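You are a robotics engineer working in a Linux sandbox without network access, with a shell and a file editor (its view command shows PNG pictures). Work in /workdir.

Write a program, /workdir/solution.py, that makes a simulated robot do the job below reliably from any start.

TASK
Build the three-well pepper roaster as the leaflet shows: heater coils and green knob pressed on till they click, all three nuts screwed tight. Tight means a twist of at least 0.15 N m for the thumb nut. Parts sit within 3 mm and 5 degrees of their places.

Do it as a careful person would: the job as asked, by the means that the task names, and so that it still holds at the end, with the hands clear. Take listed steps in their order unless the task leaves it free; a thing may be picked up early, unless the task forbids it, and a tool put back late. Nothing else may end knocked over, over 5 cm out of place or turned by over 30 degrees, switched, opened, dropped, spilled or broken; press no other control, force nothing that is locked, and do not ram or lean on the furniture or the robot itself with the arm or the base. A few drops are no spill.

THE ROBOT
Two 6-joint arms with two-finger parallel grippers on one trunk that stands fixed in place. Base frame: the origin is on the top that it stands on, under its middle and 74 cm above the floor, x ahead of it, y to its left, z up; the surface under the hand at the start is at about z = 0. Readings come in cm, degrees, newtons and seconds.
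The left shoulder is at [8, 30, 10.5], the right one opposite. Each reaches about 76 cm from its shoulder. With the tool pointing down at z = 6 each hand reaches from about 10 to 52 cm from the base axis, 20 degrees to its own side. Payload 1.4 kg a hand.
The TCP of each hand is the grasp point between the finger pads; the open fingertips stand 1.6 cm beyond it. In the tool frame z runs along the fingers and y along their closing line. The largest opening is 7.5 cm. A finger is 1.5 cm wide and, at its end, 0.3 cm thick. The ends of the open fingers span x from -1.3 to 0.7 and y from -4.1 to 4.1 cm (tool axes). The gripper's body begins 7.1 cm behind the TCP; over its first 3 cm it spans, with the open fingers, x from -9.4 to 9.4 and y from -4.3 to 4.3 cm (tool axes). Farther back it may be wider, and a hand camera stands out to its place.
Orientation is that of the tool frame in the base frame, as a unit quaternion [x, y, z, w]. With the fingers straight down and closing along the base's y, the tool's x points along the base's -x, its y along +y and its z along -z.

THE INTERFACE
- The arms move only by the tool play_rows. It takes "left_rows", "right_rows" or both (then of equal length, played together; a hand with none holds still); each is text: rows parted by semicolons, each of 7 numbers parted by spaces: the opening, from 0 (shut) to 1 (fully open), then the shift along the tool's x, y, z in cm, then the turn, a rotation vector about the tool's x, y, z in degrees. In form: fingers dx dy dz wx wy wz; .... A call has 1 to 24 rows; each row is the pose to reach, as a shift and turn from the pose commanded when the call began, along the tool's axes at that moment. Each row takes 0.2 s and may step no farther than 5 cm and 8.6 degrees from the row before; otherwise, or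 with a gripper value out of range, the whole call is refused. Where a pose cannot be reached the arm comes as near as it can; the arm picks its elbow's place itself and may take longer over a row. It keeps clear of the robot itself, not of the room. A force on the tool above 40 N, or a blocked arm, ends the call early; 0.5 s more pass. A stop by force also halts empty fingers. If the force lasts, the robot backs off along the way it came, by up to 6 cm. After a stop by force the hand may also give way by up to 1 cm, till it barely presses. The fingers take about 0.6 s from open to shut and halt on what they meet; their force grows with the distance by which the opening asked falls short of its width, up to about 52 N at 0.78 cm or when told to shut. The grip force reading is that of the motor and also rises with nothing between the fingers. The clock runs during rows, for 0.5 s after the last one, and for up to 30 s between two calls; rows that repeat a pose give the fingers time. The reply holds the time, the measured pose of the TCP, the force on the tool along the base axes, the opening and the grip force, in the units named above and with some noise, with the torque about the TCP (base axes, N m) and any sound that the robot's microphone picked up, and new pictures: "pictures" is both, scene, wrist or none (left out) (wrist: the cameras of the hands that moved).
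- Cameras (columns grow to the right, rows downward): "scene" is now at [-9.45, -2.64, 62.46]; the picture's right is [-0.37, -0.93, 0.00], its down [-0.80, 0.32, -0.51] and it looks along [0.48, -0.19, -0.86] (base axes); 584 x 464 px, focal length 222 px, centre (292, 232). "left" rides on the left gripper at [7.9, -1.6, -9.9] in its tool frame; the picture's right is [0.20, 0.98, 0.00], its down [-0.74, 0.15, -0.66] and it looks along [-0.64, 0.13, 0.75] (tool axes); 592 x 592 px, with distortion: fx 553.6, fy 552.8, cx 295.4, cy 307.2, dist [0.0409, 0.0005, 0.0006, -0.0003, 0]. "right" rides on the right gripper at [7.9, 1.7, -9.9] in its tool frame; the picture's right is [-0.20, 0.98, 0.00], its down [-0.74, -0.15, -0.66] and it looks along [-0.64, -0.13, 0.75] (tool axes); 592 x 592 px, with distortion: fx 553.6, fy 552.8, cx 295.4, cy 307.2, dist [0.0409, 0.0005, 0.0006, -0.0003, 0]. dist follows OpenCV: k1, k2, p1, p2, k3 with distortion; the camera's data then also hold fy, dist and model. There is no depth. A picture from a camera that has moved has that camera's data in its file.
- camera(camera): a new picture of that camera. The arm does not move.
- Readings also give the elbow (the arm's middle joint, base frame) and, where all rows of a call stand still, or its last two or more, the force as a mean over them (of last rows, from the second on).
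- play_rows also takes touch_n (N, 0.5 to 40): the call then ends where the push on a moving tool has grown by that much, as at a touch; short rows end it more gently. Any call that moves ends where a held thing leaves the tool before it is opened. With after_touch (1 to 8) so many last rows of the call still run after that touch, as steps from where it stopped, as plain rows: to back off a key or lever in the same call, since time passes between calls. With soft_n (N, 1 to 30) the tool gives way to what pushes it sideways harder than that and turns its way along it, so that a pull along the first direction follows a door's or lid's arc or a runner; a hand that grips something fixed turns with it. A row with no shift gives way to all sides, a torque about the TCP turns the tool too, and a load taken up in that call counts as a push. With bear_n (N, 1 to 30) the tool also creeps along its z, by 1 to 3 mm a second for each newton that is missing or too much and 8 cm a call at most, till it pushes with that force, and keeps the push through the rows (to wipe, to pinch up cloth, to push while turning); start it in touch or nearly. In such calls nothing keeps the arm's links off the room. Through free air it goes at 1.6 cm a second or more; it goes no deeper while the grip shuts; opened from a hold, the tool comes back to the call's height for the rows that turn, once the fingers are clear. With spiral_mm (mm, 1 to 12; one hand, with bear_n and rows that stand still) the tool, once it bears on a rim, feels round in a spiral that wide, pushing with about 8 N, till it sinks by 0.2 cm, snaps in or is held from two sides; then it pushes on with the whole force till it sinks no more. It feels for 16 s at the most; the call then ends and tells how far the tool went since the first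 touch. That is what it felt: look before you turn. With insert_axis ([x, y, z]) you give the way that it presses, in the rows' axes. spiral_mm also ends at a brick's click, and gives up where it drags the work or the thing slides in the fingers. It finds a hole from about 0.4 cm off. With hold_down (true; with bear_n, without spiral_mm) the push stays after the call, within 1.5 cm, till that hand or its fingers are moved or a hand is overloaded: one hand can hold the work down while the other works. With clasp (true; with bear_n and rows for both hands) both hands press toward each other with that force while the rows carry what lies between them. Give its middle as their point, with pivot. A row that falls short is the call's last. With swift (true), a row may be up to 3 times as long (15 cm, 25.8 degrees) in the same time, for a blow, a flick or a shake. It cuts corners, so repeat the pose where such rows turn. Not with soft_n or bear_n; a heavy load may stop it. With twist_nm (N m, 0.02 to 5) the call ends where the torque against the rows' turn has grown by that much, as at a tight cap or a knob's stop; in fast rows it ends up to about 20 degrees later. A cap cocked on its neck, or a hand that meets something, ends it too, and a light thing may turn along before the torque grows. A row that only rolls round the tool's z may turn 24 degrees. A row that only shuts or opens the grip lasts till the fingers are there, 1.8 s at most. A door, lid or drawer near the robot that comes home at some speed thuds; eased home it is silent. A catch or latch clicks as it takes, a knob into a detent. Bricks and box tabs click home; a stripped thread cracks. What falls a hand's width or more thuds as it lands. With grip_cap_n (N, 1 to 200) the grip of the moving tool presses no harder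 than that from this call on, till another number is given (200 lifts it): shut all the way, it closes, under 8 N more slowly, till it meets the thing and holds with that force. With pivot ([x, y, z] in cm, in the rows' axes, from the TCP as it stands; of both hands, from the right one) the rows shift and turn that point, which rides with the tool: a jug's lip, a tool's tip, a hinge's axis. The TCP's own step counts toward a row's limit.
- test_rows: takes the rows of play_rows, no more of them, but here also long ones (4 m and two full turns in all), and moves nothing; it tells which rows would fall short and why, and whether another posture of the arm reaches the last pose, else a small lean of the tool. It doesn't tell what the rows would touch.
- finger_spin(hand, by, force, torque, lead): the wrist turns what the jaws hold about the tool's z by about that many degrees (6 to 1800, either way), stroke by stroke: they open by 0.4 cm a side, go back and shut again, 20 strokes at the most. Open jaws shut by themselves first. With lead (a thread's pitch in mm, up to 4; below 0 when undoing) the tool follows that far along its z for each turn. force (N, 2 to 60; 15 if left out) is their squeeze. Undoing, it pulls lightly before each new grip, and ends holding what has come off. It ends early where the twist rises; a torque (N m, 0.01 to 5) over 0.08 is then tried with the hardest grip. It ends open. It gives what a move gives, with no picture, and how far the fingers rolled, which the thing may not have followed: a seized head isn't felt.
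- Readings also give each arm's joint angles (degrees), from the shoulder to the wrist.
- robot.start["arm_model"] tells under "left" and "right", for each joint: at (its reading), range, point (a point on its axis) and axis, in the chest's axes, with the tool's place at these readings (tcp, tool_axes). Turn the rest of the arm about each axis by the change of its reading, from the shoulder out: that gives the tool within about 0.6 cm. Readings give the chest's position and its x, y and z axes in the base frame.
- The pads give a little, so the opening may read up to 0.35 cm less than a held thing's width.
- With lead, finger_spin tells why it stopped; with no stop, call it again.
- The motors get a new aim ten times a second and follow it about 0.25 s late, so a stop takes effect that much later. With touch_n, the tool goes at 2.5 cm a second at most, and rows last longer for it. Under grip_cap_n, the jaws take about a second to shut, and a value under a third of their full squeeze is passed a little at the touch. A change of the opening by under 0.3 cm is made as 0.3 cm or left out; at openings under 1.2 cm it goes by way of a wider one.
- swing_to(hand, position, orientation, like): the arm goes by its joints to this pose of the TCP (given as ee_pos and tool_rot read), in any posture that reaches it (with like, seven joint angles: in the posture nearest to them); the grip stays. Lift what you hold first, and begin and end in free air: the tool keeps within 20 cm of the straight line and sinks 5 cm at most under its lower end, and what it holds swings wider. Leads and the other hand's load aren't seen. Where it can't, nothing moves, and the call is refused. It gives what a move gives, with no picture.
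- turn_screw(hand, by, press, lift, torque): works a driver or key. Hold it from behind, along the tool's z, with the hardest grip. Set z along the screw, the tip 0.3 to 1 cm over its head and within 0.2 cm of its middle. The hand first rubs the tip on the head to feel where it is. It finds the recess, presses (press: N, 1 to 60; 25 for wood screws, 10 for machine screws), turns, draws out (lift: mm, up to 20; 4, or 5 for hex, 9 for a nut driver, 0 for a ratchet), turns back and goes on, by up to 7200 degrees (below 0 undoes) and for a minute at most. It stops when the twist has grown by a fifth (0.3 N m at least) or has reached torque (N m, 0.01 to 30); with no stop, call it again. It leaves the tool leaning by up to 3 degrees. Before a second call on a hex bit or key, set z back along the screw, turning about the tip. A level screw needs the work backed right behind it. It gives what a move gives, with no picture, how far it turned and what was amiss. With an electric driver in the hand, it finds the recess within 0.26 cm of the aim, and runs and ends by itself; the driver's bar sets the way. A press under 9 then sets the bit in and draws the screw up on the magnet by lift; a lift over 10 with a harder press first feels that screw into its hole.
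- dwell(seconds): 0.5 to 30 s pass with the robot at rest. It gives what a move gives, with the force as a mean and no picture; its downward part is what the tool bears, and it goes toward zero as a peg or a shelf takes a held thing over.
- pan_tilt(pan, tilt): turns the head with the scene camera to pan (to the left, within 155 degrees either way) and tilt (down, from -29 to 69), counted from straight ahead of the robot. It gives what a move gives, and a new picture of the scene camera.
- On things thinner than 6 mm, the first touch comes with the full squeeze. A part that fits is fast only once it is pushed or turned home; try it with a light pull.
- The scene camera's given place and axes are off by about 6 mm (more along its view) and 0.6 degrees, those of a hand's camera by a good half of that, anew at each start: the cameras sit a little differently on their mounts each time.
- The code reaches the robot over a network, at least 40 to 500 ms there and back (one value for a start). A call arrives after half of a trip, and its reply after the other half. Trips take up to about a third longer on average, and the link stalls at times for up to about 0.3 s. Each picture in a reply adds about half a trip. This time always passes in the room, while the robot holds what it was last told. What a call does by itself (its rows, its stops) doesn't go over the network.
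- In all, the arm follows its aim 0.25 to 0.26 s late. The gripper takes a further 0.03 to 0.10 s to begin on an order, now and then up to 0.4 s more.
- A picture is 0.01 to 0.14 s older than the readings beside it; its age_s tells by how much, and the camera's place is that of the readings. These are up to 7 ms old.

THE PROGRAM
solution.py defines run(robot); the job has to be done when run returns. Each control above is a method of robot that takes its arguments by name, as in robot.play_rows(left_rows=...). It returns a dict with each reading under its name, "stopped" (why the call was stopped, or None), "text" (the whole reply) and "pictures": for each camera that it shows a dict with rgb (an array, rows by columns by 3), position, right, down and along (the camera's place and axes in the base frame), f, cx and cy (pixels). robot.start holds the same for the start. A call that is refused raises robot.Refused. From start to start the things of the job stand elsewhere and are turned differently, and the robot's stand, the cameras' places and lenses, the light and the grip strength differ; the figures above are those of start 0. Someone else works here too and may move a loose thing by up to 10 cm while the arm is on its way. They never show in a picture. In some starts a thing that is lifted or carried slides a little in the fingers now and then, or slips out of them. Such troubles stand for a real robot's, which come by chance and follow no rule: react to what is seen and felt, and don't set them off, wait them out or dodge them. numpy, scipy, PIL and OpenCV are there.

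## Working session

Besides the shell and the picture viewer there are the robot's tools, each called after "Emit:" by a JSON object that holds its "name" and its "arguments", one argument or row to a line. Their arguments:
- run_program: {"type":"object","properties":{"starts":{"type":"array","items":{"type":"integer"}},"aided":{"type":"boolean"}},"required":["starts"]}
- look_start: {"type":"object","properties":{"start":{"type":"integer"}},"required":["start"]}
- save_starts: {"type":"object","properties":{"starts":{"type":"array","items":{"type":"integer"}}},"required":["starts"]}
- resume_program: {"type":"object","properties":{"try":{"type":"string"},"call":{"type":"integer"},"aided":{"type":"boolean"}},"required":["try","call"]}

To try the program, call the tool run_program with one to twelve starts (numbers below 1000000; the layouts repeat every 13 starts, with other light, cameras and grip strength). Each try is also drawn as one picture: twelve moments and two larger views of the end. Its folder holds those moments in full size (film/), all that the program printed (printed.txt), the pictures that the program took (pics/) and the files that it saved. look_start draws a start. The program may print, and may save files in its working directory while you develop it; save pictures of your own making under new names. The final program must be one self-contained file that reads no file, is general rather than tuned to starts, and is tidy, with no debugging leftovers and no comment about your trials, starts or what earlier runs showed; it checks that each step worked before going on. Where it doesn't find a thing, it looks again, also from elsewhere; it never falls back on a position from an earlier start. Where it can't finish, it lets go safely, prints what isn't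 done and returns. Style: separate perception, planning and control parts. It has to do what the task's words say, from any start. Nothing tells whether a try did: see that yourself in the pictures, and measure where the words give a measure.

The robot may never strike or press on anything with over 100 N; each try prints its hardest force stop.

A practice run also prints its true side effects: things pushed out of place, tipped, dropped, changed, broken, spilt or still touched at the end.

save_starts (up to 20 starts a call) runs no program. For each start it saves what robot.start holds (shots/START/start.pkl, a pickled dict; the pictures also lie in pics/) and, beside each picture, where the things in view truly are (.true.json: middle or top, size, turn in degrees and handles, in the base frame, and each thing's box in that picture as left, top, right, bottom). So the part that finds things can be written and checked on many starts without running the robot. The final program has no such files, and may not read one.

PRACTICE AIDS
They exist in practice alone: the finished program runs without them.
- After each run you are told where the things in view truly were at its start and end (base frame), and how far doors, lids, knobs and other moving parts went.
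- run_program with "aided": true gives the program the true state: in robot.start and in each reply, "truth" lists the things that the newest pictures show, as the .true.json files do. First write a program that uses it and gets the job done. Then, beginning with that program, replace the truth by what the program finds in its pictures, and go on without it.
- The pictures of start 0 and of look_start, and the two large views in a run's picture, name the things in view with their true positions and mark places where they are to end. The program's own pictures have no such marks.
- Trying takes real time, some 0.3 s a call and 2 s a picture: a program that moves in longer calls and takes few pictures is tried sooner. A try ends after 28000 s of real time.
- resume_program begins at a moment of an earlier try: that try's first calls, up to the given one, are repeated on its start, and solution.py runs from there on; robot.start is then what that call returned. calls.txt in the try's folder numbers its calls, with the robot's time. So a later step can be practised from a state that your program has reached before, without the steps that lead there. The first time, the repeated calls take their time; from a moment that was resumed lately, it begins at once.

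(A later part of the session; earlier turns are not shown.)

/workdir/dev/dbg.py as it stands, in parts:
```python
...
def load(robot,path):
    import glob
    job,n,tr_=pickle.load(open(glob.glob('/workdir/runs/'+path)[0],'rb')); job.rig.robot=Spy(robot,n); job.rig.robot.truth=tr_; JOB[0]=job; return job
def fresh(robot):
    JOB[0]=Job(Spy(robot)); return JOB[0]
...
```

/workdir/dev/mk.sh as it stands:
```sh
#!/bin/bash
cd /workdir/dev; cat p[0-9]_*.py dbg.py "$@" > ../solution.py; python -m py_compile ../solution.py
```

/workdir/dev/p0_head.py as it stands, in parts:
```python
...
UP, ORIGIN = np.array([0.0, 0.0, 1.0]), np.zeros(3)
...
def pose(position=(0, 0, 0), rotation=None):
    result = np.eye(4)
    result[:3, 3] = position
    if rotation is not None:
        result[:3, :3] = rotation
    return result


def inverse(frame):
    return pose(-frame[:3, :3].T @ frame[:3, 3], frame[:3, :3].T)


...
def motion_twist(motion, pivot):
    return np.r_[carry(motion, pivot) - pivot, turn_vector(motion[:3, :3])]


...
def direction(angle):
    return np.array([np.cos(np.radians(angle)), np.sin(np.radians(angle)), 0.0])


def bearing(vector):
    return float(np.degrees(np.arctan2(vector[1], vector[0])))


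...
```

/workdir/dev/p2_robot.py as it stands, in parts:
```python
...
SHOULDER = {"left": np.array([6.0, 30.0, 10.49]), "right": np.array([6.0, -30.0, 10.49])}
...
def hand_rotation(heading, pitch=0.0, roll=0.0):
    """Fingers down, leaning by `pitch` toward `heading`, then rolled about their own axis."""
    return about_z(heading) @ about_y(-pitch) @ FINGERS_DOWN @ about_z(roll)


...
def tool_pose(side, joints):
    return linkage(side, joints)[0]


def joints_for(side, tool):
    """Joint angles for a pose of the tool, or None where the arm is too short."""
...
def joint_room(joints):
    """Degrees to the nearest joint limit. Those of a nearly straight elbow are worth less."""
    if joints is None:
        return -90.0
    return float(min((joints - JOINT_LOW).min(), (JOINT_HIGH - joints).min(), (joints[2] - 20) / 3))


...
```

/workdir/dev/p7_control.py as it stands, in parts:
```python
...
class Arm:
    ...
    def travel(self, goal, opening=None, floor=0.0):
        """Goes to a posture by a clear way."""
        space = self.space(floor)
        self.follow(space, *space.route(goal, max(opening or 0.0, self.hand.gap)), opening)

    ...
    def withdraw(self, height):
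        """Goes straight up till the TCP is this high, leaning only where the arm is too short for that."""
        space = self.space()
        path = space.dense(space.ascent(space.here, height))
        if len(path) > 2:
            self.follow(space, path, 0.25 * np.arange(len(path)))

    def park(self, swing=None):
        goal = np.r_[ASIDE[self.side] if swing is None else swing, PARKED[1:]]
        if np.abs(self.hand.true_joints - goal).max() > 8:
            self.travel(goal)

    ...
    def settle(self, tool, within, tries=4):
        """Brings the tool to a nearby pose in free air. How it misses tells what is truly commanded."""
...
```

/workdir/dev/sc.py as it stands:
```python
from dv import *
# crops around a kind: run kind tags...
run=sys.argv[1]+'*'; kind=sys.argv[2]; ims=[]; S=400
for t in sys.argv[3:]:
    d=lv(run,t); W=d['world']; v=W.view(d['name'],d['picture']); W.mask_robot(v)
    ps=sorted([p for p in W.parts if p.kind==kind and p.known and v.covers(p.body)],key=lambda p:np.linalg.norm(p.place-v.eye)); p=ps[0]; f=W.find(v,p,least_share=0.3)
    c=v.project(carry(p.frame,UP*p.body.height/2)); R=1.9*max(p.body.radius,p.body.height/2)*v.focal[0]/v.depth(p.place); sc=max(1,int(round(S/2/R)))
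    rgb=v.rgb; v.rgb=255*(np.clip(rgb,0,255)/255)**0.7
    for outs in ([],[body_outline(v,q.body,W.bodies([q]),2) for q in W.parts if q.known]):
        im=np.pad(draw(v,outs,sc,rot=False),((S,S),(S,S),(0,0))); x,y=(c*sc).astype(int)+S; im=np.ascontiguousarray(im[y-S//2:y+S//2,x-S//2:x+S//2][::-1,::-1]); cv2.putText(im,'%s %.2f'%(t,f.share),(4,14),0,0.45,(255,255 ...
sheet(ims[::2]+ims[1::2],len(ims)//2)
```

Emit:
{"name": "run_program", "arguments": {
  "starts": [1,2,11],
  "aided": true
}}

```text
start 1: the program ran to its end; ended at 164 s after 65 calls; force stops 0; side effects: none; picture: runs/023_start1/film.png
truly, at the start (base frame, cm): roaster base middle [28.4, -15.0, 7.8], turned -90.0 degrees; clay well middle [42.5, 1.4, 5.6], turned -103.0 degrees; clay well middle [43.6, 11.3, 5.6], turned -101.0 degrees; clay well middle [38.6, 20.8, 5.6], turned -77.0 degrees; roaster shell middle [38.5, -40.3, 5.6], turned -109.0 degrees; roaster top plate middle [18.6, -54.0, 1.4], turned -68.0 degrees; well lid middle [14.7, 1.0, 1.6], turned -125.0 degrees; well lid middle [19.0, 11.0, 1.6], turned -99.0 degrees; well lid middle [10.8, 11.4, 1.6], turned -91.0 degrees; heater coil middle [28.4, 2.2, 3.7], turned -82.0 degrees; heater coil middle [31.4, 12.1, 3.7], turned -91.0 degrees; heater coil middle [29.2, 23.5, 3.7], turned -90.0 degrees; thumb nut middle [12.8, -16.1, 0.7], turned -78.0 degrees; thumb nut middle [13.9, -28.8, 0.7], turned -118.0 degrees; thumb nut middle [22.3, -33.5, 0.7], turned -109.0 degrees; green knob middle [13.5, -8.2, 0.9], turned -83.0 degrees
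truly, at the end (base frame, cm): roaster base middle [28.4, -15.0, 7.8], turned -90.0 degrees; clay well middle [42.5, 1.4, 5.6], turned -103.0 degrees; clay well middle [43.6, 11.3, 5.6], turned -101.0 degrees; clay well middle [38.6, 20.8, 5.6], turned -77.0 degrees; roaster shell middle [38.5, -40.3, 5.6], turned -109.0 degrees; roaster top plate middle [18.6, -54.0, 1.4], turned -68.0 degrees; well lid middle [14.7, 1.0, 1.6], turned -125.0 degrees; well lid middle [19.0, 11.0, 1.6], turned -99.0 degrees; well lid middle [10.8, 11.4, 1.6], turned -91.0 degrees; heater coil middle [28.4, 2.2, 3.7], turned -82.0 degrees; heater coil middle [31.4, 12.1, 3.7], turned -91.0 degrees; heater coil middle [29.2, 23.5, 3.7], turned -90.0 degrees; thumb nut middle [12.8, -16.1, 0.7], turned -78.0 degrees; thumb nut middle [13.9, -28.8, 0.7], turned -118.0 degrees; thumb nut middle [22.3, -33.5, 0.7], turned -109.0 degrees; green knob middle [19.0, -15.0, 3.1], turned -10.0 degrees
   [33] sink knob gate 0.9 False from [-0.01  0.03  1.31] to [ 0.02  0.1   0.65  0.28 -0.14 -0.28] TRUE [19.0, -15.1] [3.7, 5.5] tilt 0
   [38] sink knob gate 0.9 False from [-0.    0.04  1.31] to [ 0.08  0.12  0.64  0.35 -0.25 -0.07] TRUE [19.0, -15.1] [3.7, 5.5] tilt 0
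   [43] sink knob gate 0.9 False from [0.01 0.01 1.33] to [ 0.03  0.04  0.75  0.34 -0.27 -0.12] TRUE [19.2, -15.1] [3.7, 5.5] tilt 0
   [48] sink knob gate 0.9 False from [0.06 0.   1.33] to [ 0.03 -0.06  0.8  -0.09 -0.2  -0.2 ] TRUE [18.9, -15.1] [3.7, 5.5] tilt 0
Not fitted: 3 coil(s), 3 well(s), 1 shell(s), 1 plate(s), 3 nut(s), 3 lid(s).
end call 65 t=164 cpu=19

start 2: the program ran to its end; ended at 252 s after 80 calls; force stops 0; side effects: none; picture: runs/023_start2/film.png
truly, at the start (base frame, cm): roaster base middle [26.4, -24.6, 7.8], turned -92.0 degrees; clay well middle [42.5, -7.6, 5.6], turned -90.0 degrees; clay well middle [43.0, 1.7, 5.6], turned -109.0 degrees; clay well middle [38.4, 14.3, 5.6], turned -90.0 degrees; roaster shell middle [40.0, -48.7, 5.6], turned -105.0 degrees; roaster top plate middle [23.2, -64.6, 1.4], turned -57.0 degrees; well lid middle [20.9, -8.5, 1.6], turned -109.0 degrees; well lid middle [12.4, 2.0, 1.6], turned -102.0 degrees; well lid middle [11.6, 12.0, 1.6], turned -75.0 degrees; heater coil middle [32.3, -7.1, 3.7], turned -94.0 degrees; heater coil middle [33.9, 2.6, 3.7], turned -92.0 degrees; heater coil middle [28.9, 12.5, 3.7], turned -89.0 degrees; green knob middle [17.1, -17.1, 0.9], turned -87.0 degrees; leaflet middle [65.0, -20.7, 13.3], turned -95.0 degrees
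truly, at the end (base frame, cm): roaster base middle [26.4, -24.6, 7.8], turned -92.0 degrees; clay well middle [42.5, -7.6, 5.6], turned -90.0 degrees; clay well middle [43.0, 1.7, 5.6], turned -109.0 degrees; clay well middle [38.4, 14.3, 5.6], turned -90.0 degrees; roaster shell middle [40.0, -48.7, 5.6], turned -105.0 degrees; roaster top plate middle [23.2, -64.6, 1.4], turned -57.0 degrees; well lid middle [20.9, -8.5, 1.6], turned -109.0 degrees; well lid middle [12.4, 2.0, 1.6], turned -102.0 degrees; well lid middle [11.6, 12.0, 1.6], turned -75.0 degrees; heater coil middle [32.3, -7.1, 3.7], turned -94.0 degrees; heater coil middle [34.1, 2.8, 3.7], turned -92.0 degrees; heater coil middle [28.9, 12.5, 3.7], turned -89.0 degrees; thumb nut middle [21.8, -37.0, 0.7], turned -92.0 degrees; thumb nut middle [16.1, -39.3, 0.7], turned -114.0 degrees; thumb nut middle [21.5, -45.2, 0.7], turned -115.0 degrees; green knob middle [34.3, 3.2, 0.9], turned -49.0 degrees
STOPPED 61 the knob did not click
Not fitted: 3 coil(s), 3 well(s), 1 shell(s), 1 plate(s), 3 nut(s), 3 lid(s), 1 knob(s).
end call 80 t=252 cpu=20

start 11: the program ran to its end; ended at 56 s after 19 calls; force stops 0; side effects: none; picture: runs/023_start11/film.png
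truly, at the start (base frame, cm): roaster base middle [30.3, 5.8, 7.8], turned -89.0 degrees; clay well middle [43.1, 21.6, 5.6], turned -78.0 degrees; clay well middle [41.8, 30.8, 5.6], turned -83.0 degrees; clay well middle [38.5, 39.0, 5.6], turned -99.0 degrees; roaster shell middle [38.2, -16.1, 5.6], turned -92.0 degrees; roaster top plate middle [35.5, -35.5, 1.4], turned -68.0 degrees; well lid middle [8.1, 13.1, 1.6], turned -70.0 degrees; well lid middle [20.5, 24.8, 1.6], turned -97.0 degrees; well lid middle [17.8, 43.8, 1.6], turned -112.0 degrees; heater coil middle [30.7, 20.7, 3.7], turned -91.0 degrees; heater coil middle [31.6, 29.8, 3.7], turned -98.0 degrees; thumb nut middle [25.4, -12.3, 0.7], turned -86.0 degrees; thumb nut middle [8.8, -2.3, 0.7], turned -68.0 degrees; thumb nut middle [23.0, -19.3, 0.7], turned -57.0 degrees; green knob middle [13.6, 4.3, 0.9], turned -101.0 degrees; leaflet middle [65.8, 12.4, 13.3], turned -91.0 degrees
truly, at the end (base frame, cm): roaster base middle [30.3, 5.8, 7.8], turned -89.0 degrees; clay well middle [43.1, 21.6, 5.6], turned -78.0 degrees; clay well middle [41.8, 30.8, 5.6], turned -83.0 degrees; clay well middle [38.5, 39.0, 5.6], turned -99.0 degrees; roaster shell middle [38.2, -16.1, 5.6], turned -92.0 degrees; roaster top plate middle [35.5, -35.5, 1.4], turned -68.0 degrees; well lid middle [8.1, 13.1, 1.6], turned -70.0 degrees; well lid middle [20.5, 24.8, 1.6], turned -97.0 degrees; well lid middle [17.8, 43.8, 1.6], turned -112.0 degrees; heater coil middle [30.7, 20.7, 3.7], turned -91.0 degrees; heater coil middle [31.6, 29.8, 3.7], turned -98.0 degrees; heater coil middle [28.6, 46.3, 3.7], turned -92.0 degrees; thumb nut middle [25.4, -12.3, 0.7], turned -86.0 degrees; thumb nut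 middle [8.8, -2.3, 0.7], turned -68.0 degrees; thumb nut middle [23.0, -19.3, 0.7], turned -57.0 degrees; green knob middle [17.5, -3.2, 0.9], turned -105.0 degrees
  [15] lose knob [13.32  3.56 -0.  ]
STOPPED 15 the knob is not where it was
Not fitted: 3 coil(s), 3 well(s), 1 shell(s), 1 plate(s), 3 nut(s), 3 lid(s), 1 knob(s).
end call 19 t=56 cpu=10
```

```bash
cd /workdir/runs; for s in 2 1; do echo == $s; sed -n '/CHECKPOINT held/,$p' 023_start$s/log.txt | grep -v -E "^     [0-9]+_(left|right|scene) (well|coil|lid|nut|shell|plate)" | cut -c1-170 | tail -75; done
```

```text
== 2
CHECKPOINT held call 38 t 125.9
     040_right base 0.66/223 [ 0.02 -0.05 -0.01 -0.14 -0.02  0.04]
     040_right knob 0.46/42 [ 0.01 -0.    0.01  0.03 -0.01  0.  ]
    [42] ease right miss 0.11 [-0.37  0.06 -0.11  0.23  0.01 -0.15] F [ 0.6 -1.  -1.2]
     043_right base 0.65/264 [-0.07  0.08  0.02  0.07  0.03 -0.  ]
     043_right knob 0.40/37 [ 0.01 -0.01  0.01  0.02  0.03  0.  ]
    [44] ease right miss 0.11 [ 0.33 -0.29  0.14  0.08 -0.09  0.31] F [-0.5 -0.3 -1.8]
    [45] ease right miss 0.23 [-0.6   0.32 -0.07 -0.47  0.02 -0.33] F [ 0.5 -0.6  0.2]
    [46] ease right miss 0.09 [ 0.42  0.47  0.08 -0.11  0.02  0.02] F [ 0.3 -0.3 -0.9]
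    [47] ease right miss 0.14 [ 0.24  0.42 -0.2   0.38 -0.05  0.24] F [-1.  -0.4 -0.8]
     048_right base 0.64/234 [ 0.02 -0.04  0.02 -0.07 -0.08 -0.15]
     048_right knob 0.42/39 [ 0.   -0.    0.01  0.01 -0.06 -0.  ]
    [49] ease right miss 0.11 [ 0.41  0.16 -0.05 -0.15  0.07  0.12] F [-2.   0.2 -0.7]
    [50] ease right miss 0.04 [-0.11 -0.22 -0.07  0.07 -0.09 -0.07] F [-0.8  1.1  0.2]
     051_right base 0.65/258 [ 0.   -0.02  0.01 -0.05 -0.03 -0.07]
     051_right knob 0.43/40 [ 0.   -0.    0.01 -0.01 -0.03 -0.  ]
    [52] ease right miss 0.08 [-0.7  -0.83  0.1   0.14 -0.19 -0.48] F [-1.4  0.4  0. ]
   [52] sink knob gate 0.9 True from [0.01 0.04 1.35] to [ 0.05 -0.05  0.27  0.59 -0.2  -0.22] TRUE [17.1, -24.2] [3.6, 5.4] tilt 0
    [53] push 8 [-1.5  3.6  7.4] [-0.17  0.13  0.05] []
    [54] push 15 [ 1.9 -0.8  8.8] [-0.32  0.24 -0.08] []
    [55] push 22 [-0.1 -1.   9. ] [-0.31  0.26 -0.07] []
    [56] push 28 [ 1.6 -1.3  9.9] [-0.3   0.28 -0.05] []
    [57] push 33 [0.7 0.3 8.8] [-0.29  0.29 -0.04] []
    [58] push 37 [ 1.2 -0.9  9.9] [-0.29  0.3  -0.03] []
    [59] push 52 [ 1.4 -1.   9.4] [-0.27  0.33 -0.  ] []
    [60] push 0 [ 0.7 -0.5 -3.6] [3.51 1.5  4.46] []
    [61] push -4 [2.2 0.7 1.5] [4.8  2.21 6.17] []
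STOPPED 61 the knob did not click
     063_right knob 0.40/37 [-0.    0.   -0.    0.02  0.02  0.01]
    [65] ease right miss 5.82 [  2.23  -2.92 -10.88   6.11  13.02  -0.69] F [ 0.7 -2.1 -0.3]
    [67] ease right miss 5.41 [-0.54 -1.44 -8.72  4.3  10.59 -0.09] F [-1.6 -2.8 -1.9]
    [69] ease right miss 5.83 [-0.61 -1.86 -8.2   3.   11.49 -0.04] F [-1.6 -2.8  3.5]
    [71] ease right miss 6.18 [-0.56 -2.01 -7.84  1.46 11.8  -0.31] F [-0.2 -0.4  8.5]
    [74] ease right miss 7.64 [-0.57 -4.13 -8.66  1.52 14.21 -1.15] F [-3.9 -3.6 16.9]
end call 80 t=252 cpu=20
CHECKPOINT end call 80 t 251.5
== 1
CHECKPOINT held call 25 t 73.0
     027_right base 0.68/225 [-0.13 -0.14 -0.21 -0.03  0.65 -0.01]
     027_right knob 0.43/41 [ 0.02 -0.01  0.02 -0.04  0.    0.  ]
    [29] ease right miss 0.08 [-0.09  0.04  0.14 -0.04 -0.12 -0.03] F [ 0.5  0.3 -0.9]
     030_right base 0.62/216 [-0.14  0.02  0.03 -0.03  0.1   0.1 ]
     030_right knob 0.37/36 [ 0.02 -0.01  0.02 -0.05  0.02 -0.  ]
    [31] ease right miss 0.03 [-0.11 -0.07 -0.   -0.01 -0.18 -0.2 ] F [-0.7 -0.3  0.3]
     032_right base 0.63/199 [ 0.02  0.01  0.02  0.   -0.05  0.04]
     032_right knob 0.37/36 [ 0.01 -0.01  0.02 -0.05 -0.    0.  ]
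    [33] ease right miss 0.25 [ 0.07 -0.4  -0.78  0.87 -0.01  0.36] F [-0.7  0.7  3.2]
   [33] sink knob gate 0.9 False from [-0.01  0.03  1.31] to [ 0.02  0.1   0.65  0.28 -0.14 -0.28] TRUE [19.0, -15.1] [3.7, 5.5] tilt 0
     035_right base 0.62/208 [-0.04  0.02  0.02  0.01  0.    0.07]
     035_right knob 0.38/37 [ 0.01 -0.01  0.02 -0.01  0.03  0.  ]
    [36] ease right miss 0.03 [ 0.01  0.09 -0.11  0.09 -0.07 -0.03] F [-0.3  0.3 -0.6]
     037_right base 0.63/202 [-0.02 -0.    0.02 -0.03  0.    0.04]
     037_right knob 0.38/36 [ 0.01 -0.01  0.01 -0.02  0.01  0.  ]
    [38] ease right miss 0.26 [ 0.01 -0.44 -0.72  0.73  0.05  0.09] F [0.  0.  2.4]
   [38] sink knob gate 0.9 False from [-0.    0.04  1.31] to [ 0.08  0.12  0.64  0.35 -0.25 -0.07] TRUE [19.0, -15.1] [3.7, 5.5] tilt 0
     040_right base 0.62/201 [-0.01 -0.02  0.01 -0.06  0.02  0.  ]
     040_right knob 0.38/37 [ 0.01 -0.01  0.01 -0.    0.03 -0.  ]
    [41] ease right miss 0.03 [ 0.02  0.05 -0.1   0.06  0.09  0.11] F [-0.1 -1.  -0.5]
     042_right base 0.62/218 [ 0.02 -0.01  0.01 -0.02 -0.03  0.04]
     042_right knob 0.37/36 [ 0.01 -0.01  0.01 -0.01  0.01 -0.  ]
    [43] ease right miss 0.28 [ 0.03 -0.73 -0.77  1.07  0.07  0.16] F [-1.2 -1.5  3.9]
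   [43] sink knob gate 0.9 False from [0.01 0.01 1.33] to [ 0.03  0.04  0.75  0.34 -0.27 -0.12] TRUE [19.2, -15.1] [3.7, 5.5] tilt 0
     045_right base 0.62/213 [ 0.01 -0.02  0.02 -0.05 -0.02 -0.04]
     045_right knob 0.39/37 [ 0.   -0.01  0.01  0.01  0.04  0.  ]
    [46] ease right miss 0.03 [-0.01 -0.21  0.09 -0.09  0.06 -0.04] F [0.2 0.5 0. ]
     047_right base 0.65/187 [-0.04  0.02 -0.    0.01  0.01  0.06]
     047_right knob 0.39/37 [ 0.   -0.    0.01  0.    0.    0.  ]
    [48] ease right miss 0.31 [ 0.02 -0.52 -1.01  1.51  0.22  0.22] F [-0.7 -0.5  4.6]
   [48] sink knob gate 0.9 False from [0.06 0.   1.33] to [ 0.03 -0.06  0.8  -0.09 -0.2  -0.2 ] TRUE [18.9, -15.1] [3.7, 5.5] tilt 0
     050_right base 0.63/169 [ 0.   -0.02  0.01 -0.04  0.03 -0.02]
     050_right knob 0.39/37 [ 0.   -0.01  0.01  0.01  0.03 -0.  ]
    [51] ease right miss 0.05 [-0.08 -0.02  0.13 -0.07 -0.03 -0.15] F [-0.4 -1.1 -1.3]
     052_right base 0.62/197 [ 0.03 -0.02 -0.   -0.04 -0.04  0.04]
     052_right knob 0.38/36 [ 0.   -0.    0.01 -0.02 -0.01  0.  ]
    [53] ease right miss 0.07 [ 0.01  0.08 -0.38  0.41  0.08  0.13] F [-0.2 -1.3  0.4]
   [53] sink knob gate 0.9 True from [-0.   -0.02  1.26] to [ 0.03  0.01  0.34 -0.14 -0.02 -0.12] TRUE [19.0, -15.0] [3.7, 5.5] tilt 0
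    [54] push 8 [0.7 1.1 5.3] [-0.18  0.06 -0.08] []
    [55] push 15 [ 0.6  1.3 12.5] [-0.23  0.1  -0.14] []
    [56] push 22 [ 0.7  1.7 19.5] [-0.27  0.12 -0.18] []
  [57 t=148] heard: snap
    [57] push 28 [-1.   1.2 21.8] [-0.35 -0.04 -0.48] ['snap']
    [58] push 0 [ 0.6 -0.2 -2.3] [-0.05 -0.05 -0.18] ['snap']
     061_right base 0.63/200 [-0.03 -0.01  0.   -0.05  0.06  0.02]
     061_right knob 0.50/64 [ 0.04  0.02 -0.02 -0.01  0.01 -0.02]
  [61] fitted [ 0.03  0.01 -0.02] lean 0.0 TRUE [19.0, -15.0] [2.2, 4.0] tilt 0
CHECKPOINT knob61 call 61 t 152.4
end call 65 t=164 cpu=19
CHECKPOINT end call 65 t 163.8
```

View /workdir/runs/023_start2/film.png

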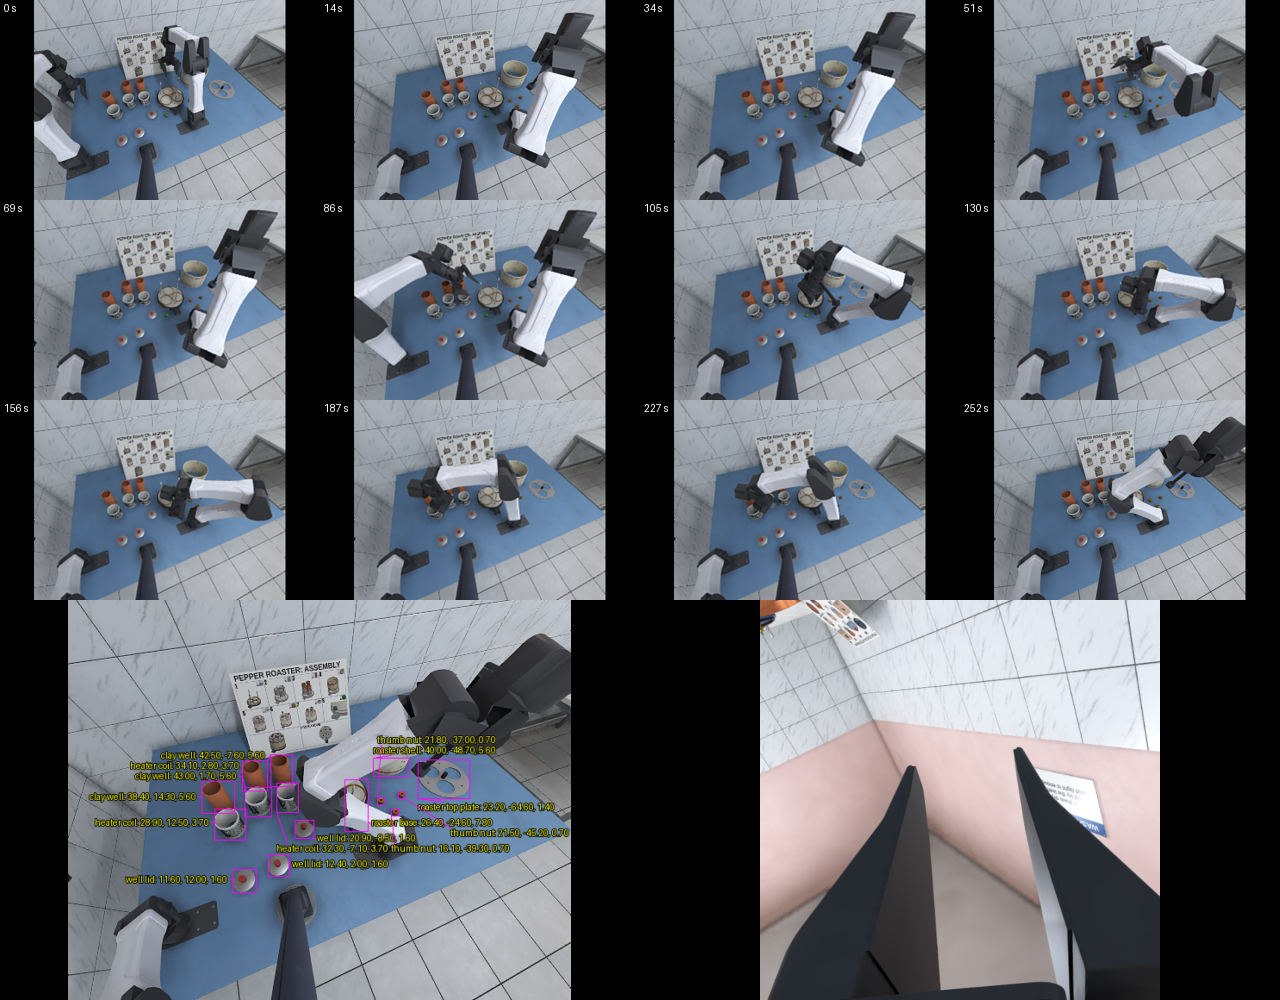

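```bash
cd /workdir/dev; python - <<'E'
from dv import *
P=pickle.load(open('/workdir/runs/023_start2/plays.pkl','rb'))
for n,s,l,a,j,F,tw,g,gf in P:
    if 51<=n<=66: print(n,'aim',a[-1],'is',j,'cmd',tool_pose(s,a[-1])[:3,3],F)
P=pickle.load(open('/workdir/runs/023_start1/plays.pkl','rb'))
for n,s,l,a,j,F,tw,g,gf in P:
    if 53<=n<=58: print(n,'aim',a[-1],'is',j,'cmd',tool_pose(s,a[-1])[:3,3],F)
E
grep -E "pick|look_at|survey" ../runs/023_start2/log.txt | cut -c1-200; cat ../runs/023_start2/printed.txt | head
```

```text
51 aim [ 51.79 -37.83 145.03  70.3   89.89 -90.84] is [ 51.76 -37.87 144.99  70.28  89.8  -90.9 ] cmd [ 16.91 -23.2    5.82] [-0.7  0.9 -0.1]
52 aim [ 51.88 -37.44 147.47  67.58  89.94 -90.72] is [ 51.33 -38.08 147.59  67.67  89.71 -91.21] cmd [ 16.9  -23.2    4.69] [-1.4  0.4  0. ]
53 aim [ 51.19 -37.65 149.62  67.22  87.41 -91.19] is [ 51.16 -38.58 148.18  67.2   89.08 -91.11] cmd [ 15.9  -23.5    3.59] [-1.5  3.6  7.4]
54 aim [ 51.19 -37.2  150.89  67.38  85.57 -91.18] is [ 51.57 -37.94 148.22  67.09  88.82 -90.81] cmd [ 15.01 -23.75   2.85] [ 1.9 -0.8  8.8]
55 aim [ 51.19 -36.75 152.17  67.5   83.87 -91.18] is [ 51.57 -37.92 148.21  67.08  88.82 -90.7 ] cmd [ 14.14 -24.03   2.17] [-0.1 -1.   9. ]
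56 aim [ 51.19 -36.36 153.26  67.67  82.28 -91.17] is [ 51.57 -37.92 148.21  67.08  88.82 -90.7 ] cmd [ 13.33 -24.28   1.62] [ 1.6 -1.3  9.9]
57 aim [ 51.19 -36.03 154.18  67.83  80.95 -91.17] is [ 51.57 -37.92 148.21  67.08  88.82 -90.7 ] cmd [ 12.63 -24.51   1.18] [0.7 0.3 8.8]
58 aim [ 51.19 -35.77 154.92  67.96  79.89 -91.17] is [ 51.57 -37.92 148.21  67.08  88.82 -90.7 ] cmd [ 12.08 -24.7    0.85] [ 1.2 -0.9  9.9]
59 aim [ 51.19 -34.79 157.66  68.37  75.91 -91.15] is [ 51.57 -37.92 148.21  67.08  88.82 -90.7 ] cmd [  9.97 -25.42  -0.23] [ 1.4 -1.   9.4]
60 aim [ 51.19 -38.17 148.16  67.04  89.75 -91.2 ] is [ 54.81 -39.86 141.71  66.52  99.62 -89.96] cmd [ 16.95 -23.29   4.5 ] [ 0.7 -0.5 -3.6]
61 aim [ 51.19 -38.58 147.23  65.98  91.6  -91.22] is [ 55.54 -40.69 139.79  65.06 102.78 -90.15] cmd [ 17.93 -22.92   5.19] [2.2 0.7 1.5]
62 aim [ 65.77  20.9   91.74  63.41  89.16 -67.1 ] is [ 68.64  18.48  80.77  68.88 103.29 -67.4 ] cmd [24.36  1.53  7.11] [-1.  -5.5 -3.3]
63 aim [ 65.77  20.9   91.74  63.41  89.16 -67.1 ] is [ 68.65  18.49  80.57  69.34 103.09 -67.08] cmd [24.36  1.53  7.11] [-2.4 -5.8 -2.8]
65 aim [ 65.55  22.06  98.2   56.69  89.86 -67.67] is [ 67.54  19.33  87.53  62.65 103.07 -68.37] cmd [24.45  0.84  3.7 ] [ 0.7 -2.1 -0.3]
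53 aim [ 62.59 -13.55 134.93  57.32  88.18 -85.11] is [ 62.63 -13.45 134.59  57.69  88.25 -84.94] cmd [ 18.64 -14.     4.36] [-0.2 -1.3  0.4]
54 aim [ 62.61 -12.21 136.49  56.5   86.08 -84.99] is [ 62.6  -12.69 134.96  57.11  87.78 -84.87] cmd [ 17.76 -14.33   3.17] [0.7 1.1 5.3]
55 aim [ 62.61 -11.34 137.64  56.16  84.35 -85.  ] is [ 62.66 -12.88 135.22  56.83  87.62 -84.91] cmd [ 17.01 -14.67   2.37] [ 0.6  1.3 12.5]
56 aim [ 62.61 -10.48 138.8   55.86  82.61 -85.01] is [ 62.67 -12.86 135.32  56.75  87.51 -84.9 ] cmd [ 16.23 -15.06   1.61] [ 0.7  1.7 19.5]
57 aim [ 62.61  -9.74 139.79  55.6   81.14 -85.01] is [ 62.66 -12.81 136.    56.23  87.55 -84.81] cmd [ 15.56 -15.41   0.99] [-1.   1.2 21.8]
58 aim [ 62.61 -13.19 135.17  56.83  88.27 -84.98] is [ 62.6  -13.05 135.49  56.52  88.16 -84.97] cmd [ 18.67 -13.98   4.16] [ 0.6 -0.2 -2.3]
  [9] look_at right [ 13.  -41.    0.7] False ['nut']
  [10] look_at left [ 13.  -41.    0.7] False ['nut']
  [12] look_at right [ 43.  -63.    0.7] True ['nut']
  [12] look_at right [ 23.  -49.    0.7] False ['nut']
  [13] look_at left [ 23.  -49.    0.7] False ['nut']
  [15] look_at right [43.  -7.   0.7] True ['nut']
  [15] look_at right [ 13.  -33.    0.7] False ['nut']
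  [16] look_at left [ 13.  -33.    0.7] False ['nut']
  [18] look_at left [43.  13.   0.7] True ['nut']
  [21] look_at right [ 35.  -35.    0.7] True ['nut']
  [24] look_at left [ 28.65 -25.36   6.  ] True []
  [27] look_at right [ 28.46 -25.22   6.  ] True []
  survey t=98 missing [] 
CHECKPOINT survey call 27 t 98.0
[28 t=98] pick knob [ 17.1  -17.53] right pitch 0 300 504 merit 2.7 1.9
  [38] picked gap 2.57 [-0.03  0.   -0.03  0.03  0.05 -0.04]
STOPPED 61 the knob did not click
Not fitted: 3 coil(s), 3 well(s), 1 shell(s), 1 plate(s), 3 nut(s), 3 lid(s), 1 knob(s).
end call 80 t=252 cpu=20
```

```bash
cd /workdir/dev; python sc.py 023_start1 knob 027 032 047 061
```

```text
(no output)
```

View /tmp/m1.png

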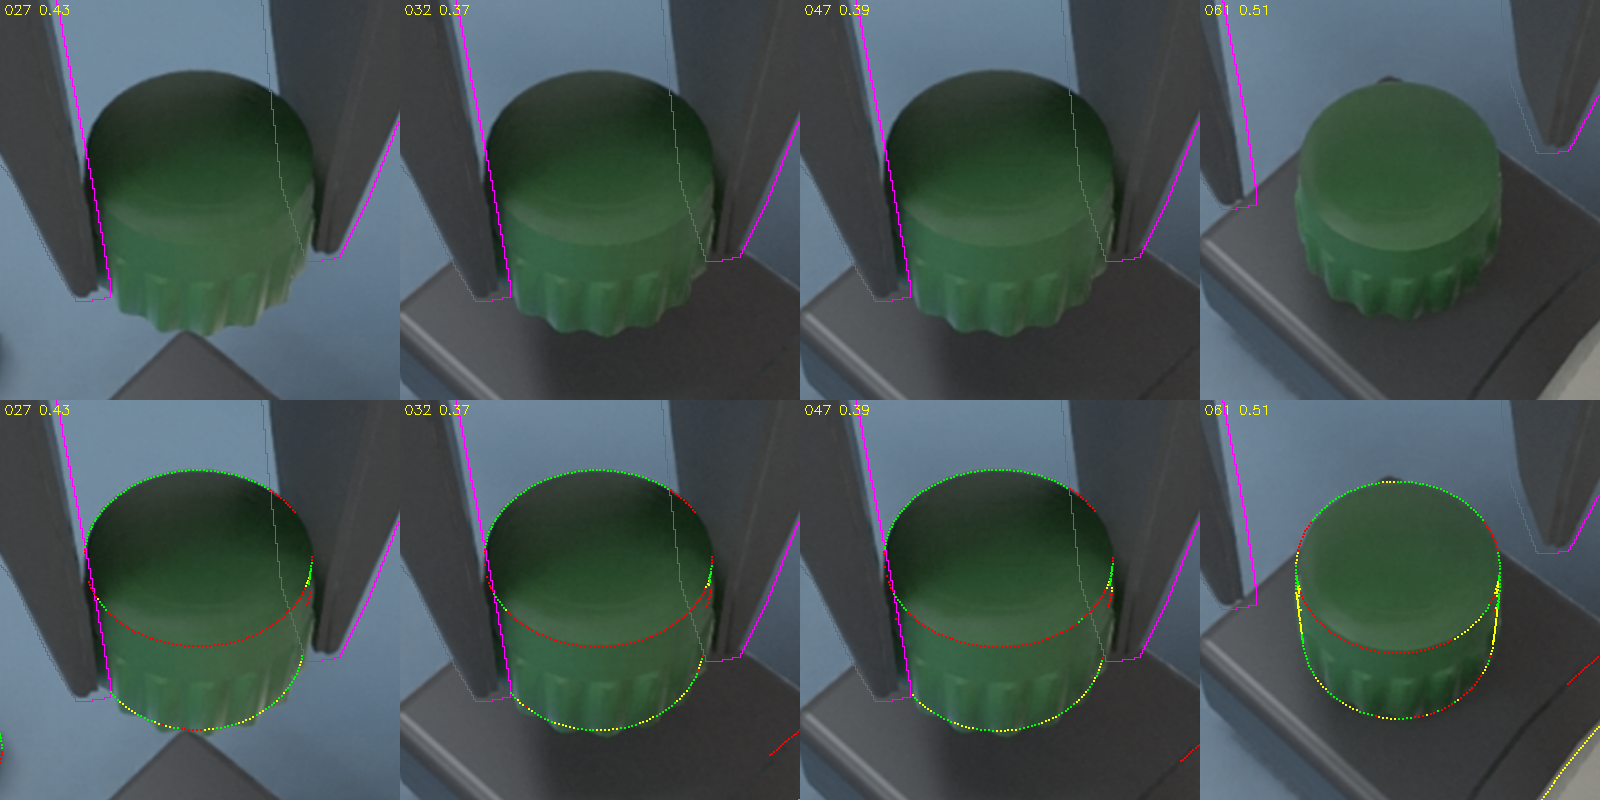

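```bash
cd /workdir/dev; cat > x6.py <<'E'
def run(robot):
    P=pickle.load(open('/workdir/runs/023_start2/plays.pkl','rb')); A={p[0]:p[3][-1] for p in P}
    def rows(a,bs):
        return ';'.join(' '.join('%.4f'%v for v in (0,*motion_twist(inverse(tool_pose('right',a))@tool_pose('right',b),ORIGIN))) for b in bs)
    t=robot.test_rows(right_rows=rows(A[53],[A[54],A[55],A[56],A[57]])); print({k:v for k,v in t.items() if k!='pictures'})
    r=robot.play_rows(right_rows=rows(A[53],[A[54],A[55],A[55]])); print(r['text'],list(r.keys()))
    t=robot.test_rows(right_rows='0 0 0 -1 0 0 0'); print(t)
E
./mk.sh x6.py
```

```text
(no output)
```

Emit:
{"name": "resume_program", "arguments": {
  "try": "023_start2",
  "call": 53,
  "aided": true
}}

```text
start 2: the program ran to its end; ended at 173 s after 3 calls; force stops 0; side effects: pr knob is still touched; picture: runs/024_start2/film.png
truly, at the start (base frame, cm): roaster base middle [26.4, -24.6, 7.8], turned -92.0 degrees; clay well middle [42.5, -7.6, 5.6], turned -90.0 degrees; clay well middle [43.0, 1.7, 5.6], turned -109.0 degrees; clay well middle [38.4, 14.3, 5.6], turned -90.0 degrees; roaster shell middle [40.0, -48.7, 5.6], turned -105.0 degrees; roaster top plate middle [23.2, -64.6, 1.4], turned -57.0 degrees; well lid middle [20.9, -8.5, 1.6], turned -109.0 degrees; well lid middle [12.4, 2.0, 1.6], turned -102.0 degrees; well lid middle [11.6, 12.0, 1.6], turned -75.0 degrees; heater coil middle [32.3, -7.1, 3.7], turned -94.0 degrees; heater coil middle [33.9, 2.6, 3.7], turned -92.0 degrees; heater coil middle [28.9, 12.5, 3.7], turned -89.0 degrees; green knob middle [17.1, -17.1, 0.9], turned -87.0 degrees; leaflet middle [65.0, -20.7, 13.3], turned -95.0 degrees
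truly, at the end (base frame, cm): roaster base middle [26.4, -24.6, 7.8], turned -92.0 degrees; clay well middle [42.5, -7.6, 5.6], turned -90.0 degrees; clay well middle [43.0, 1.7, 5.6], turned -109.0 degrees; clay well middle [38.4, 14.3, 5.6], turned -90.0 degrees; roaster shell middle [40.0, -48.7, 5.6], turned -105.0 degrees; roaster top plate middle [23.2, -64.6, 1.4], turned -57.0 degrees; well lid middle [20.9, -8.5, 1.6], turned -109.0 degrees; well lid middle [12.4, 2.0, 1.6], turned -102.0 degrees; well lid middle [11.6, 12.0, 1.6], turned -75.0 degrees; heater coil middle [32.3, -7.1, 3.7], turned -94.0 degrees; heater coil middle [33.9, 2.6, 3.7], turned -92.0 degrees; heater coil middle [28.9, 12.5, 3.7], turned -89.0 degrees; thumb nut middle [16.1, -39.3, 0.7], turned -114.0 degrees; green knob middle [17.0, -24.3, 3.2], turned -36.0 degrees
r_gap', 'right_grasp_force', 'right_joint angles', 'right_elbow', 'right hand out of reach, approached as far as the arm can', "right joints allow a turn about the tool's z of", 'chest position', 'chest axes', 'head pan, tilt', 'truth', 'pictures']
{'stopped': None, 'text': "right hand would fall short: row 1 (row 1: the arm would meet the robot's body; short by 0.9 cm and 0.0 degrees; no clear posture reaches the last pose from here; it does with the tool turned by [-15.0, -2.0, 1.0] degrees about the base axes)", 'right hand would fall short': "row 1 (row 1: the arm would meet the robot's body; short by 0.9 cm and 0.0 degrees; no clear posture reaches the last pose from here; it does with the tool turned by [-15.0, -2.0, 1.0] degrees about the base axes)", 'truth': [{'name': 'roaster base', 'centre': [26.4, -24.6, 7.8], 'size': [18.8, 23.0, 15.6], 'yaw': -92.0, 'tilt': 0, 'foot_top_z': [0.0, 15.6]}, {'name': 'clay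 well', 'centre': [42.5, -7.6, 5.6], 'size': [6.0, 6.0, 11.2], 'yaw': -90.0, 'tilt': 0, 'foot_top_z': [0.0, 11.2]}, {'name': 'clay well', 'centre': [43.0, 1.7, 5.6], 'size': [6.0, 6.0, 11.2], 'yaw': -109.0, 'tilt': 0, 'foot_top_z': [0.0, 11.2]}, {'name': 'clay well', 'centre': [38.4, 14.3, 5.6], 'size': [6.0, 6.0, 11.2], 'yaw': -90.0, 'tilt': 0, 'foot_top_z': [0.0, 11.2]}, {'name': 'roaster shell', 'centre': [40.0, -48.7, 5.6], 'size': [18.0, 18.0, 11.2], 'yaw': -105.0, 'tilt': 0, 'foot_top_z': [0.0, 11.2]}, {'name': 'roaster top plate', 'centre': [23.2, -64.6, 1.4], 'size': [18.6, 18.6, 2.8], 'yaw': -57.0, 'tilt': 0, 'foot_top_z': [0.0, 2.8]}, {'name': 'well lid', 'centre': [20.9, -8.5, 1.6], 'size': [6.1, 6.1, 3.2], 'yaw': -109.0, 'tilt': 0, 'foot_top_z': [0.0, 3.2]}, {'name': 'well lid', 'centre': [12.4, 2.0, 1.6], 'size': [6.1, 6.1, 3.2], 'yaw': -102.0, 'tilt': 0, 'foot_top_z': [0.0, 3.2]}, {'name': 'well lid', 'centre': [11.6, 12.0, 1.6], 'size': [6.1, 6.1, 3.2], 'yaw': -75.0, 'tilt': 0, 'foot_top_z': [0.0, 3.2]}, {'name': 'heater coil', 'centre': [32.3, -7.1, 3.7], 'size': [7.0, 7.0, 7.4], 'yaw': -94.0, 'tilt': 0, 'foot_top_z': [0.0, 7.4]}, {'name': 'heater coil', 'centre': [33.9, 2.6, 3.7], 'size': [7.0, 7.0, 7.4], 'yaw': -92.0, 'tilt': 0, 'foot_top_z': [0.0, 7.4]}, {'name': 'heater coil', 'centre': [28.9, 12.5, 3.7], 'size': [7.0, 7.0, 7.4], 'yaw': -89.0, 'tilt': 0, 'foot_top_z': [0.0, 7.4]}, {'name': 'green knob', 'centre': [17.0, -24.3, 3.2], 'size': [2.7, 2.7, 1.8], 'yaw': -36.0, 'tilt': 1, 'foot_top_z': [2.3, 4.2]}], 'pictures': {}}
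```

```bash
cd /workdir/runs/024_start2; cut -c1-900 printed.txt | head -40; cd /workdir; python - <<'E'
import pickle
r=pickle.load(open('shots/2/start.pkl','rb')); print(list(r.keys())); print(r['arm_model'].keys() if isinstance(r['arm_model'],dict) else '')
print([ (j['at'],j['range']) for j in r['arm_model']['right']['joints']] if 'joints' in r['arm_model']['right'] else r['arm_model']['right'])
E
```

```text
{'stopped': None, 'text': "right hand would fall short: row 1, 2, 3, 4 (row 1: the arm would meet the robot's body; short by 0.7 cm and 2.0 degrees; no clear posture reaches the last pose from here; it does with the tool turned by [-3.0, 30.0, 1.0] degrees about the base axes)", 'right hand would fall short': "row 1, 2, 3, 4 (row 1: the arm would meet the robot's body; short by 0.7 cm and 2.0 degrees; no clear posture reaches the last pose from here; it does with the tool turned by [-3.0, 30.0, 1.0] degrees about the base axes)", 'truth': [{'name': 'roaster base', 'centre': [26.4, -24.6, 7.8], 'size': [18.8, 23.0, 15.6], 'yaw': -92.0, 'tilt': 0, 'foot_top_z': [0.0, 15.6]}, {'name': 'clay well', 'centre': [42.5, -7.6, 5.6], 'size': [6.0, 6.0, 11.2], 'yaw': -90.0, 'tilt': 0, 'foot_top_z': [0.0, 11.2]}, {'name': 'clay well', 'centre': [43.0, 1.7, 5.6], 'size': [6.0, 6.0, 11.2], 'yaw': -109.
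time_s: 173.4
left_ee_pos: [21.29, 39.06, 36.39]
left_tool_rot: [-0.231, 0.771, 0.151, 0.574]
left_contact_force: [0.2, 0.6, -0.5]
left_moment: [0.02, -0.1, 0.0]
left_finger_gap: 7.5
left_grasp_force: 0.0
left_joint angles: [-29.9, -51.0, 0.0, 100.1, 58.0, 91.4, 2.4]
left_elbow: [-10.02, 20.81, 27.1]
right_ee_pos: [16.71, -23.16, 4.39]
right_tool_rot: [0.946, -0.322, 0.0, -0.027]
right_contact_force: [0.0, 0.9, 10.9]
right_moment: [-0.09, 0.02, 0.0]
right_finger_gap: 2.57
right_grasp_force: 56.0
right_joint angles: [51.3, -38.2, 0.0, 148.3, 67.1, 88.9, -91.1]
right_elbow: [-3.02, -41.21, 31.31]
right hand out of reach, approached as far as the arm can: row 1 (row 1: the arm would meet the robot's body; short by 0.4 cm and 1.0 degrees)
right joints allow a turn about the tool's z of: [60.0, 0.0]
chest position: [-0.0, 0.0, 10.5]
chest axes: [[1.0, 0.0, 0.0001], [0.0, 1.0, -0.0001], [-0.0001, 0.0001, 1.0]]
head pan, tilt: [-21.4, 56.0] ['stopped', 'text', 'time_s', 'left_ee_pos', 'left_tool_rot', 'left_contact_force', 'left_moment', 'left_finger_gap', 'left_grasp_force', 'left_joint angles', 'left_elbow', 'right_ee_pos', 'right_tool_rot', 'right_contact_force', 'right_moment', 'right_finger_gap', 'right_grasp_force', 'right_joint angles', 'right_elbow', 'right hand out of reach, approached as far as the arm can', "right joints allow a turn about the tool's z of", 'chest position', 'chest axes', 'head pan, tilt', 'truth', 'pictures']
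{'stopped': None, 'text': "right hand would fall short: row 1 (row 1: the arm would meet the robot's body; short by 0.9 cm and 0.0 degrees; no clear posture reaches the last pose from here; it does with the tool turned by [-15.0, -2.0, 1.0] degrees about the base axes)", 'right hand would fall short': "row 1 (row 1: the arm would meet the robot's body; short by 0.9 cm and 0.0 degrees; no clear posture reaches the last pose from here; it does with the tool turned by [-15.0, -2.0, 1.0] degrees about the base axes)", 'truth': [{'name': 'roaster base', 'centre': [26.4, -24.6, 7.8], 'size': [18.8, 23.0, 15.6], 'yaw': -92.0, 'tilt': 0, 'foot_top_z': [0.0, 15.6]}, {'name': 'clay well', 'centre': [42.5, -7.6, 5.6], 'size': [6.0, 6.0, 11.2], 'yaw': -90.0, 'tilt': 0, 'foot_top_z': [0.0, 11.2]}, {'name': 'clay well', 'centre': [43.0, 1.7, 5.6], 'size': [6.0, 6.0, 11.2], 'yaw': -109.0, 'tilt': 0, 'f
['stopped', 'text', 'time_s', 'left_ee_pos', 'left_tool_rot', 'left_contact_force', 'left_moment', 'left_finger_gap', 'left_grasp_force', 'left_joint angles', 'left_elbow', 'right_ee_pos', 'right_tool_rot', 'right_contact_force', 'right_moment', 'right_finger_gap', 'right_grasp_force', 'right_joint angles', 'right_elbow', 'chest position', 'chest axes', 'head pan, tilt', 'pictures', 'arm_model']
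dict_keys(['left', 'right'])
{'at': [0.51, 26.18, 0.0, 73.49, 81.67, 89.48, 0.65], 'range': [[-148.0, 173.0], [-88.0, 118.0], [0.0, 0.0], [2.0, 175.0], [-88.0, 88.0], [2.0, 178.0], [-118.0, 118.0]], 'point': [[6.0, -30.0, -4.09], [8.0, -29.98, 0.0], [8.0, -29.98, 0.0], [19.65, -29.88, 23.7], [44.8, -29.65, 25.5], [48.58, -29.62, 18.01], [44.55, -29.62, 14.57]], 'axis': [[0.0, 0.0, 1.0], [-0.0089, 1.0, 0.0], [0.0, 0.0, 0.0], [-0.0089, 1.0, 0.0], [-0.0089, 1.0, 0.0], [-0.9997, -0.0089, 0.0233], [-0.0233, 0.0088, -0.9997]], 'slides': [False, False, False, False, False, False, False], 'tcp': [39.85, -29.5, 1.58], 'tool_axes': [[-0.9997, 0.0024, 0.0234], [0.0026, 1.0, 0.0088], [-0.0233, 0.0088, -0.9997]]}
```

```bash
cd /workdir/dev; cat > x6.py <<'E'
def run(robot):
    job=fresh(robot); robot=job.rig.robot.r
    for a in job.arms.values(): a.withdraw(30.0)
    job.arms['left'].park(); arm=job.arms['right']
    arm.travel(joints_for('right',pose((28,-22,20),hand_rotation(20,35))))
    arm.settle(arm.hand.frame,0.03)
    rng=np.random.default_rng(0); out=[]; here=inverse(tool_pose('right',arm.aim)); t0=time.time()
    while len(out)<420 and time.time()-t0<420:
        pole=len(out)%3==2
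        centre=np.array([-1.,0,0]) if pole else SHOULDER['right']*(1,1,0)
        az=rng.uniform(-70,50) if pole else rng.uniform(-60,80); z=rng.choice([rng.uniform(1,6),rng.uniform(6,18)],p=[.75,.25])
        far,near=(centre+r*direction(az)+z*UP for r in (22,4))
        head=bearing((far+near)/2-SHOULDER['right'])+rng.uniform(-118,118)
        R=hand_rotation(head,rng.choice([0,0,7,14,21,28,35,-10,-20]))
        line=[pose(p,R) for p in np.linspace(far,near,19)]; js=[joints_for('right',T) for T in line]
        n=len(list(takewhile(lambda j:joint_room(j)>1,js)))
        if n<8 or np.abs(np.diff(js[:n],axis=0)).max()>25: continue
        gap=rng.choice([2.5,4,7.5]); mid=[tool_pose('right',j) for j in np.linspace(arm.aim,js[0],4)[1:]]
        rows=';'.join(' '.join('%.3f'%v for v in (gap/7.5,*motion_twist(here@T,ORIGIN))) for T in mid+line[1:n])
        try: t=robot.test_rows(right_rows=rows)['text']
        except robot.Refused as e: t='refused %s'%e
        out.append((pole,gap,np.array(js[:n]),t))
    pickle.dump(out,open('lim.pkl','wb')); print(len(out),time.time()-t0)
E
./mk.sh x6.py
```

```text
(no output)
```

Emit:
{"name": "run_program", "arguments": {
  "starts": [2],
  "aided": true
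}}

```text
start 2: the program ran to its end; ended at 58 s after 428 calls; force stops 0; side effects: none; picture: runs/025_start2/film.png
truly, at the start (base frame, cm): roaster base middle [26.4, -24.6, 7.8], turned -92.0 degrees; clay well middle [42.5, -7.6, 5.6], turned -90.0 degrees; clay well middle [43.0, 1.7, 5.6], turned -109.0 degrees; clay well middle [38.4, 14.3, 5.6], turned -90.0 degrees; roaster shell middle [40.0, -48.7, 5.6], turned -105.0 degrees; roaster top plate middle [23.2, -64.6, 1.4], turned -57.0 degrees; well lid middle [20.9, -8.5, 1.6], turned -109.0 degrees; well lid middle [12.4, 2.0, 1.6], turned -102.0 degrees; well lid middle [11.6, 12.0, 1.6], turned -75.0 degrees; heater coil middle [32.3, -7.1, 3.7], turned -94.0 degrees; heater coil middle [33.9, 2.6, 3.7], turned -92.0 degrees; heater coil middle [28.9, 12.5, 3.7], turned -89.0 degrees; green knob middle [17.1, -17.1, 0.9], turned -87.0 degrees; leaflet middle [65.0, -20.7, 13.3], turned -95.0 degrees
truly, at the end (base frame, cm): roaster base middle [26.4, -24.6, 7.8], turned -92.0 degrees; clay well middle [42.5, -7.6, 5.6], turned -90.0 degrees; clay well middle [43.0, 1.7, 5.6], turned -109.0 degrees; clay well middle [38.4, 14.3, 5.6], turned -90.0 degrees; roaster shell middle [40.0, -48.7, 5.6], turned -105.0 degrees; roaster top plate middle [23.2, -64.6, 1.4], turned -57.0 degrees; well lid middle [20.9, -8.5, 1.6], turned -109.0 degrees; well lid middle [12.4, 2.0, 1.6], turned -102.0 degrees; well lid middle [11.6, 12.0, 1.6], turned -75.0 degrees; heater coil middle [32.3, -7.1, 3.7], turned -94.0 degrees; heater coil middle [33.9, 2.6, 3.7], turned -92.0 degrees; heater coil middle [28.9, 12.5, 3.7], turned -89.0 degrees; thumb nut middle [21.8, -37.0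, 0.7], turned -92.0 degrees; thumb nut middle [16.1, -39.3, 0.7], turned -114.0 degrees; thumb nut middle [21.5, -45.2, 0.7], turned -115.0 degrees; green knob middle [17.1, -17.1, 0.9], turned -87.0 degrees
420 165.41361713409424
```

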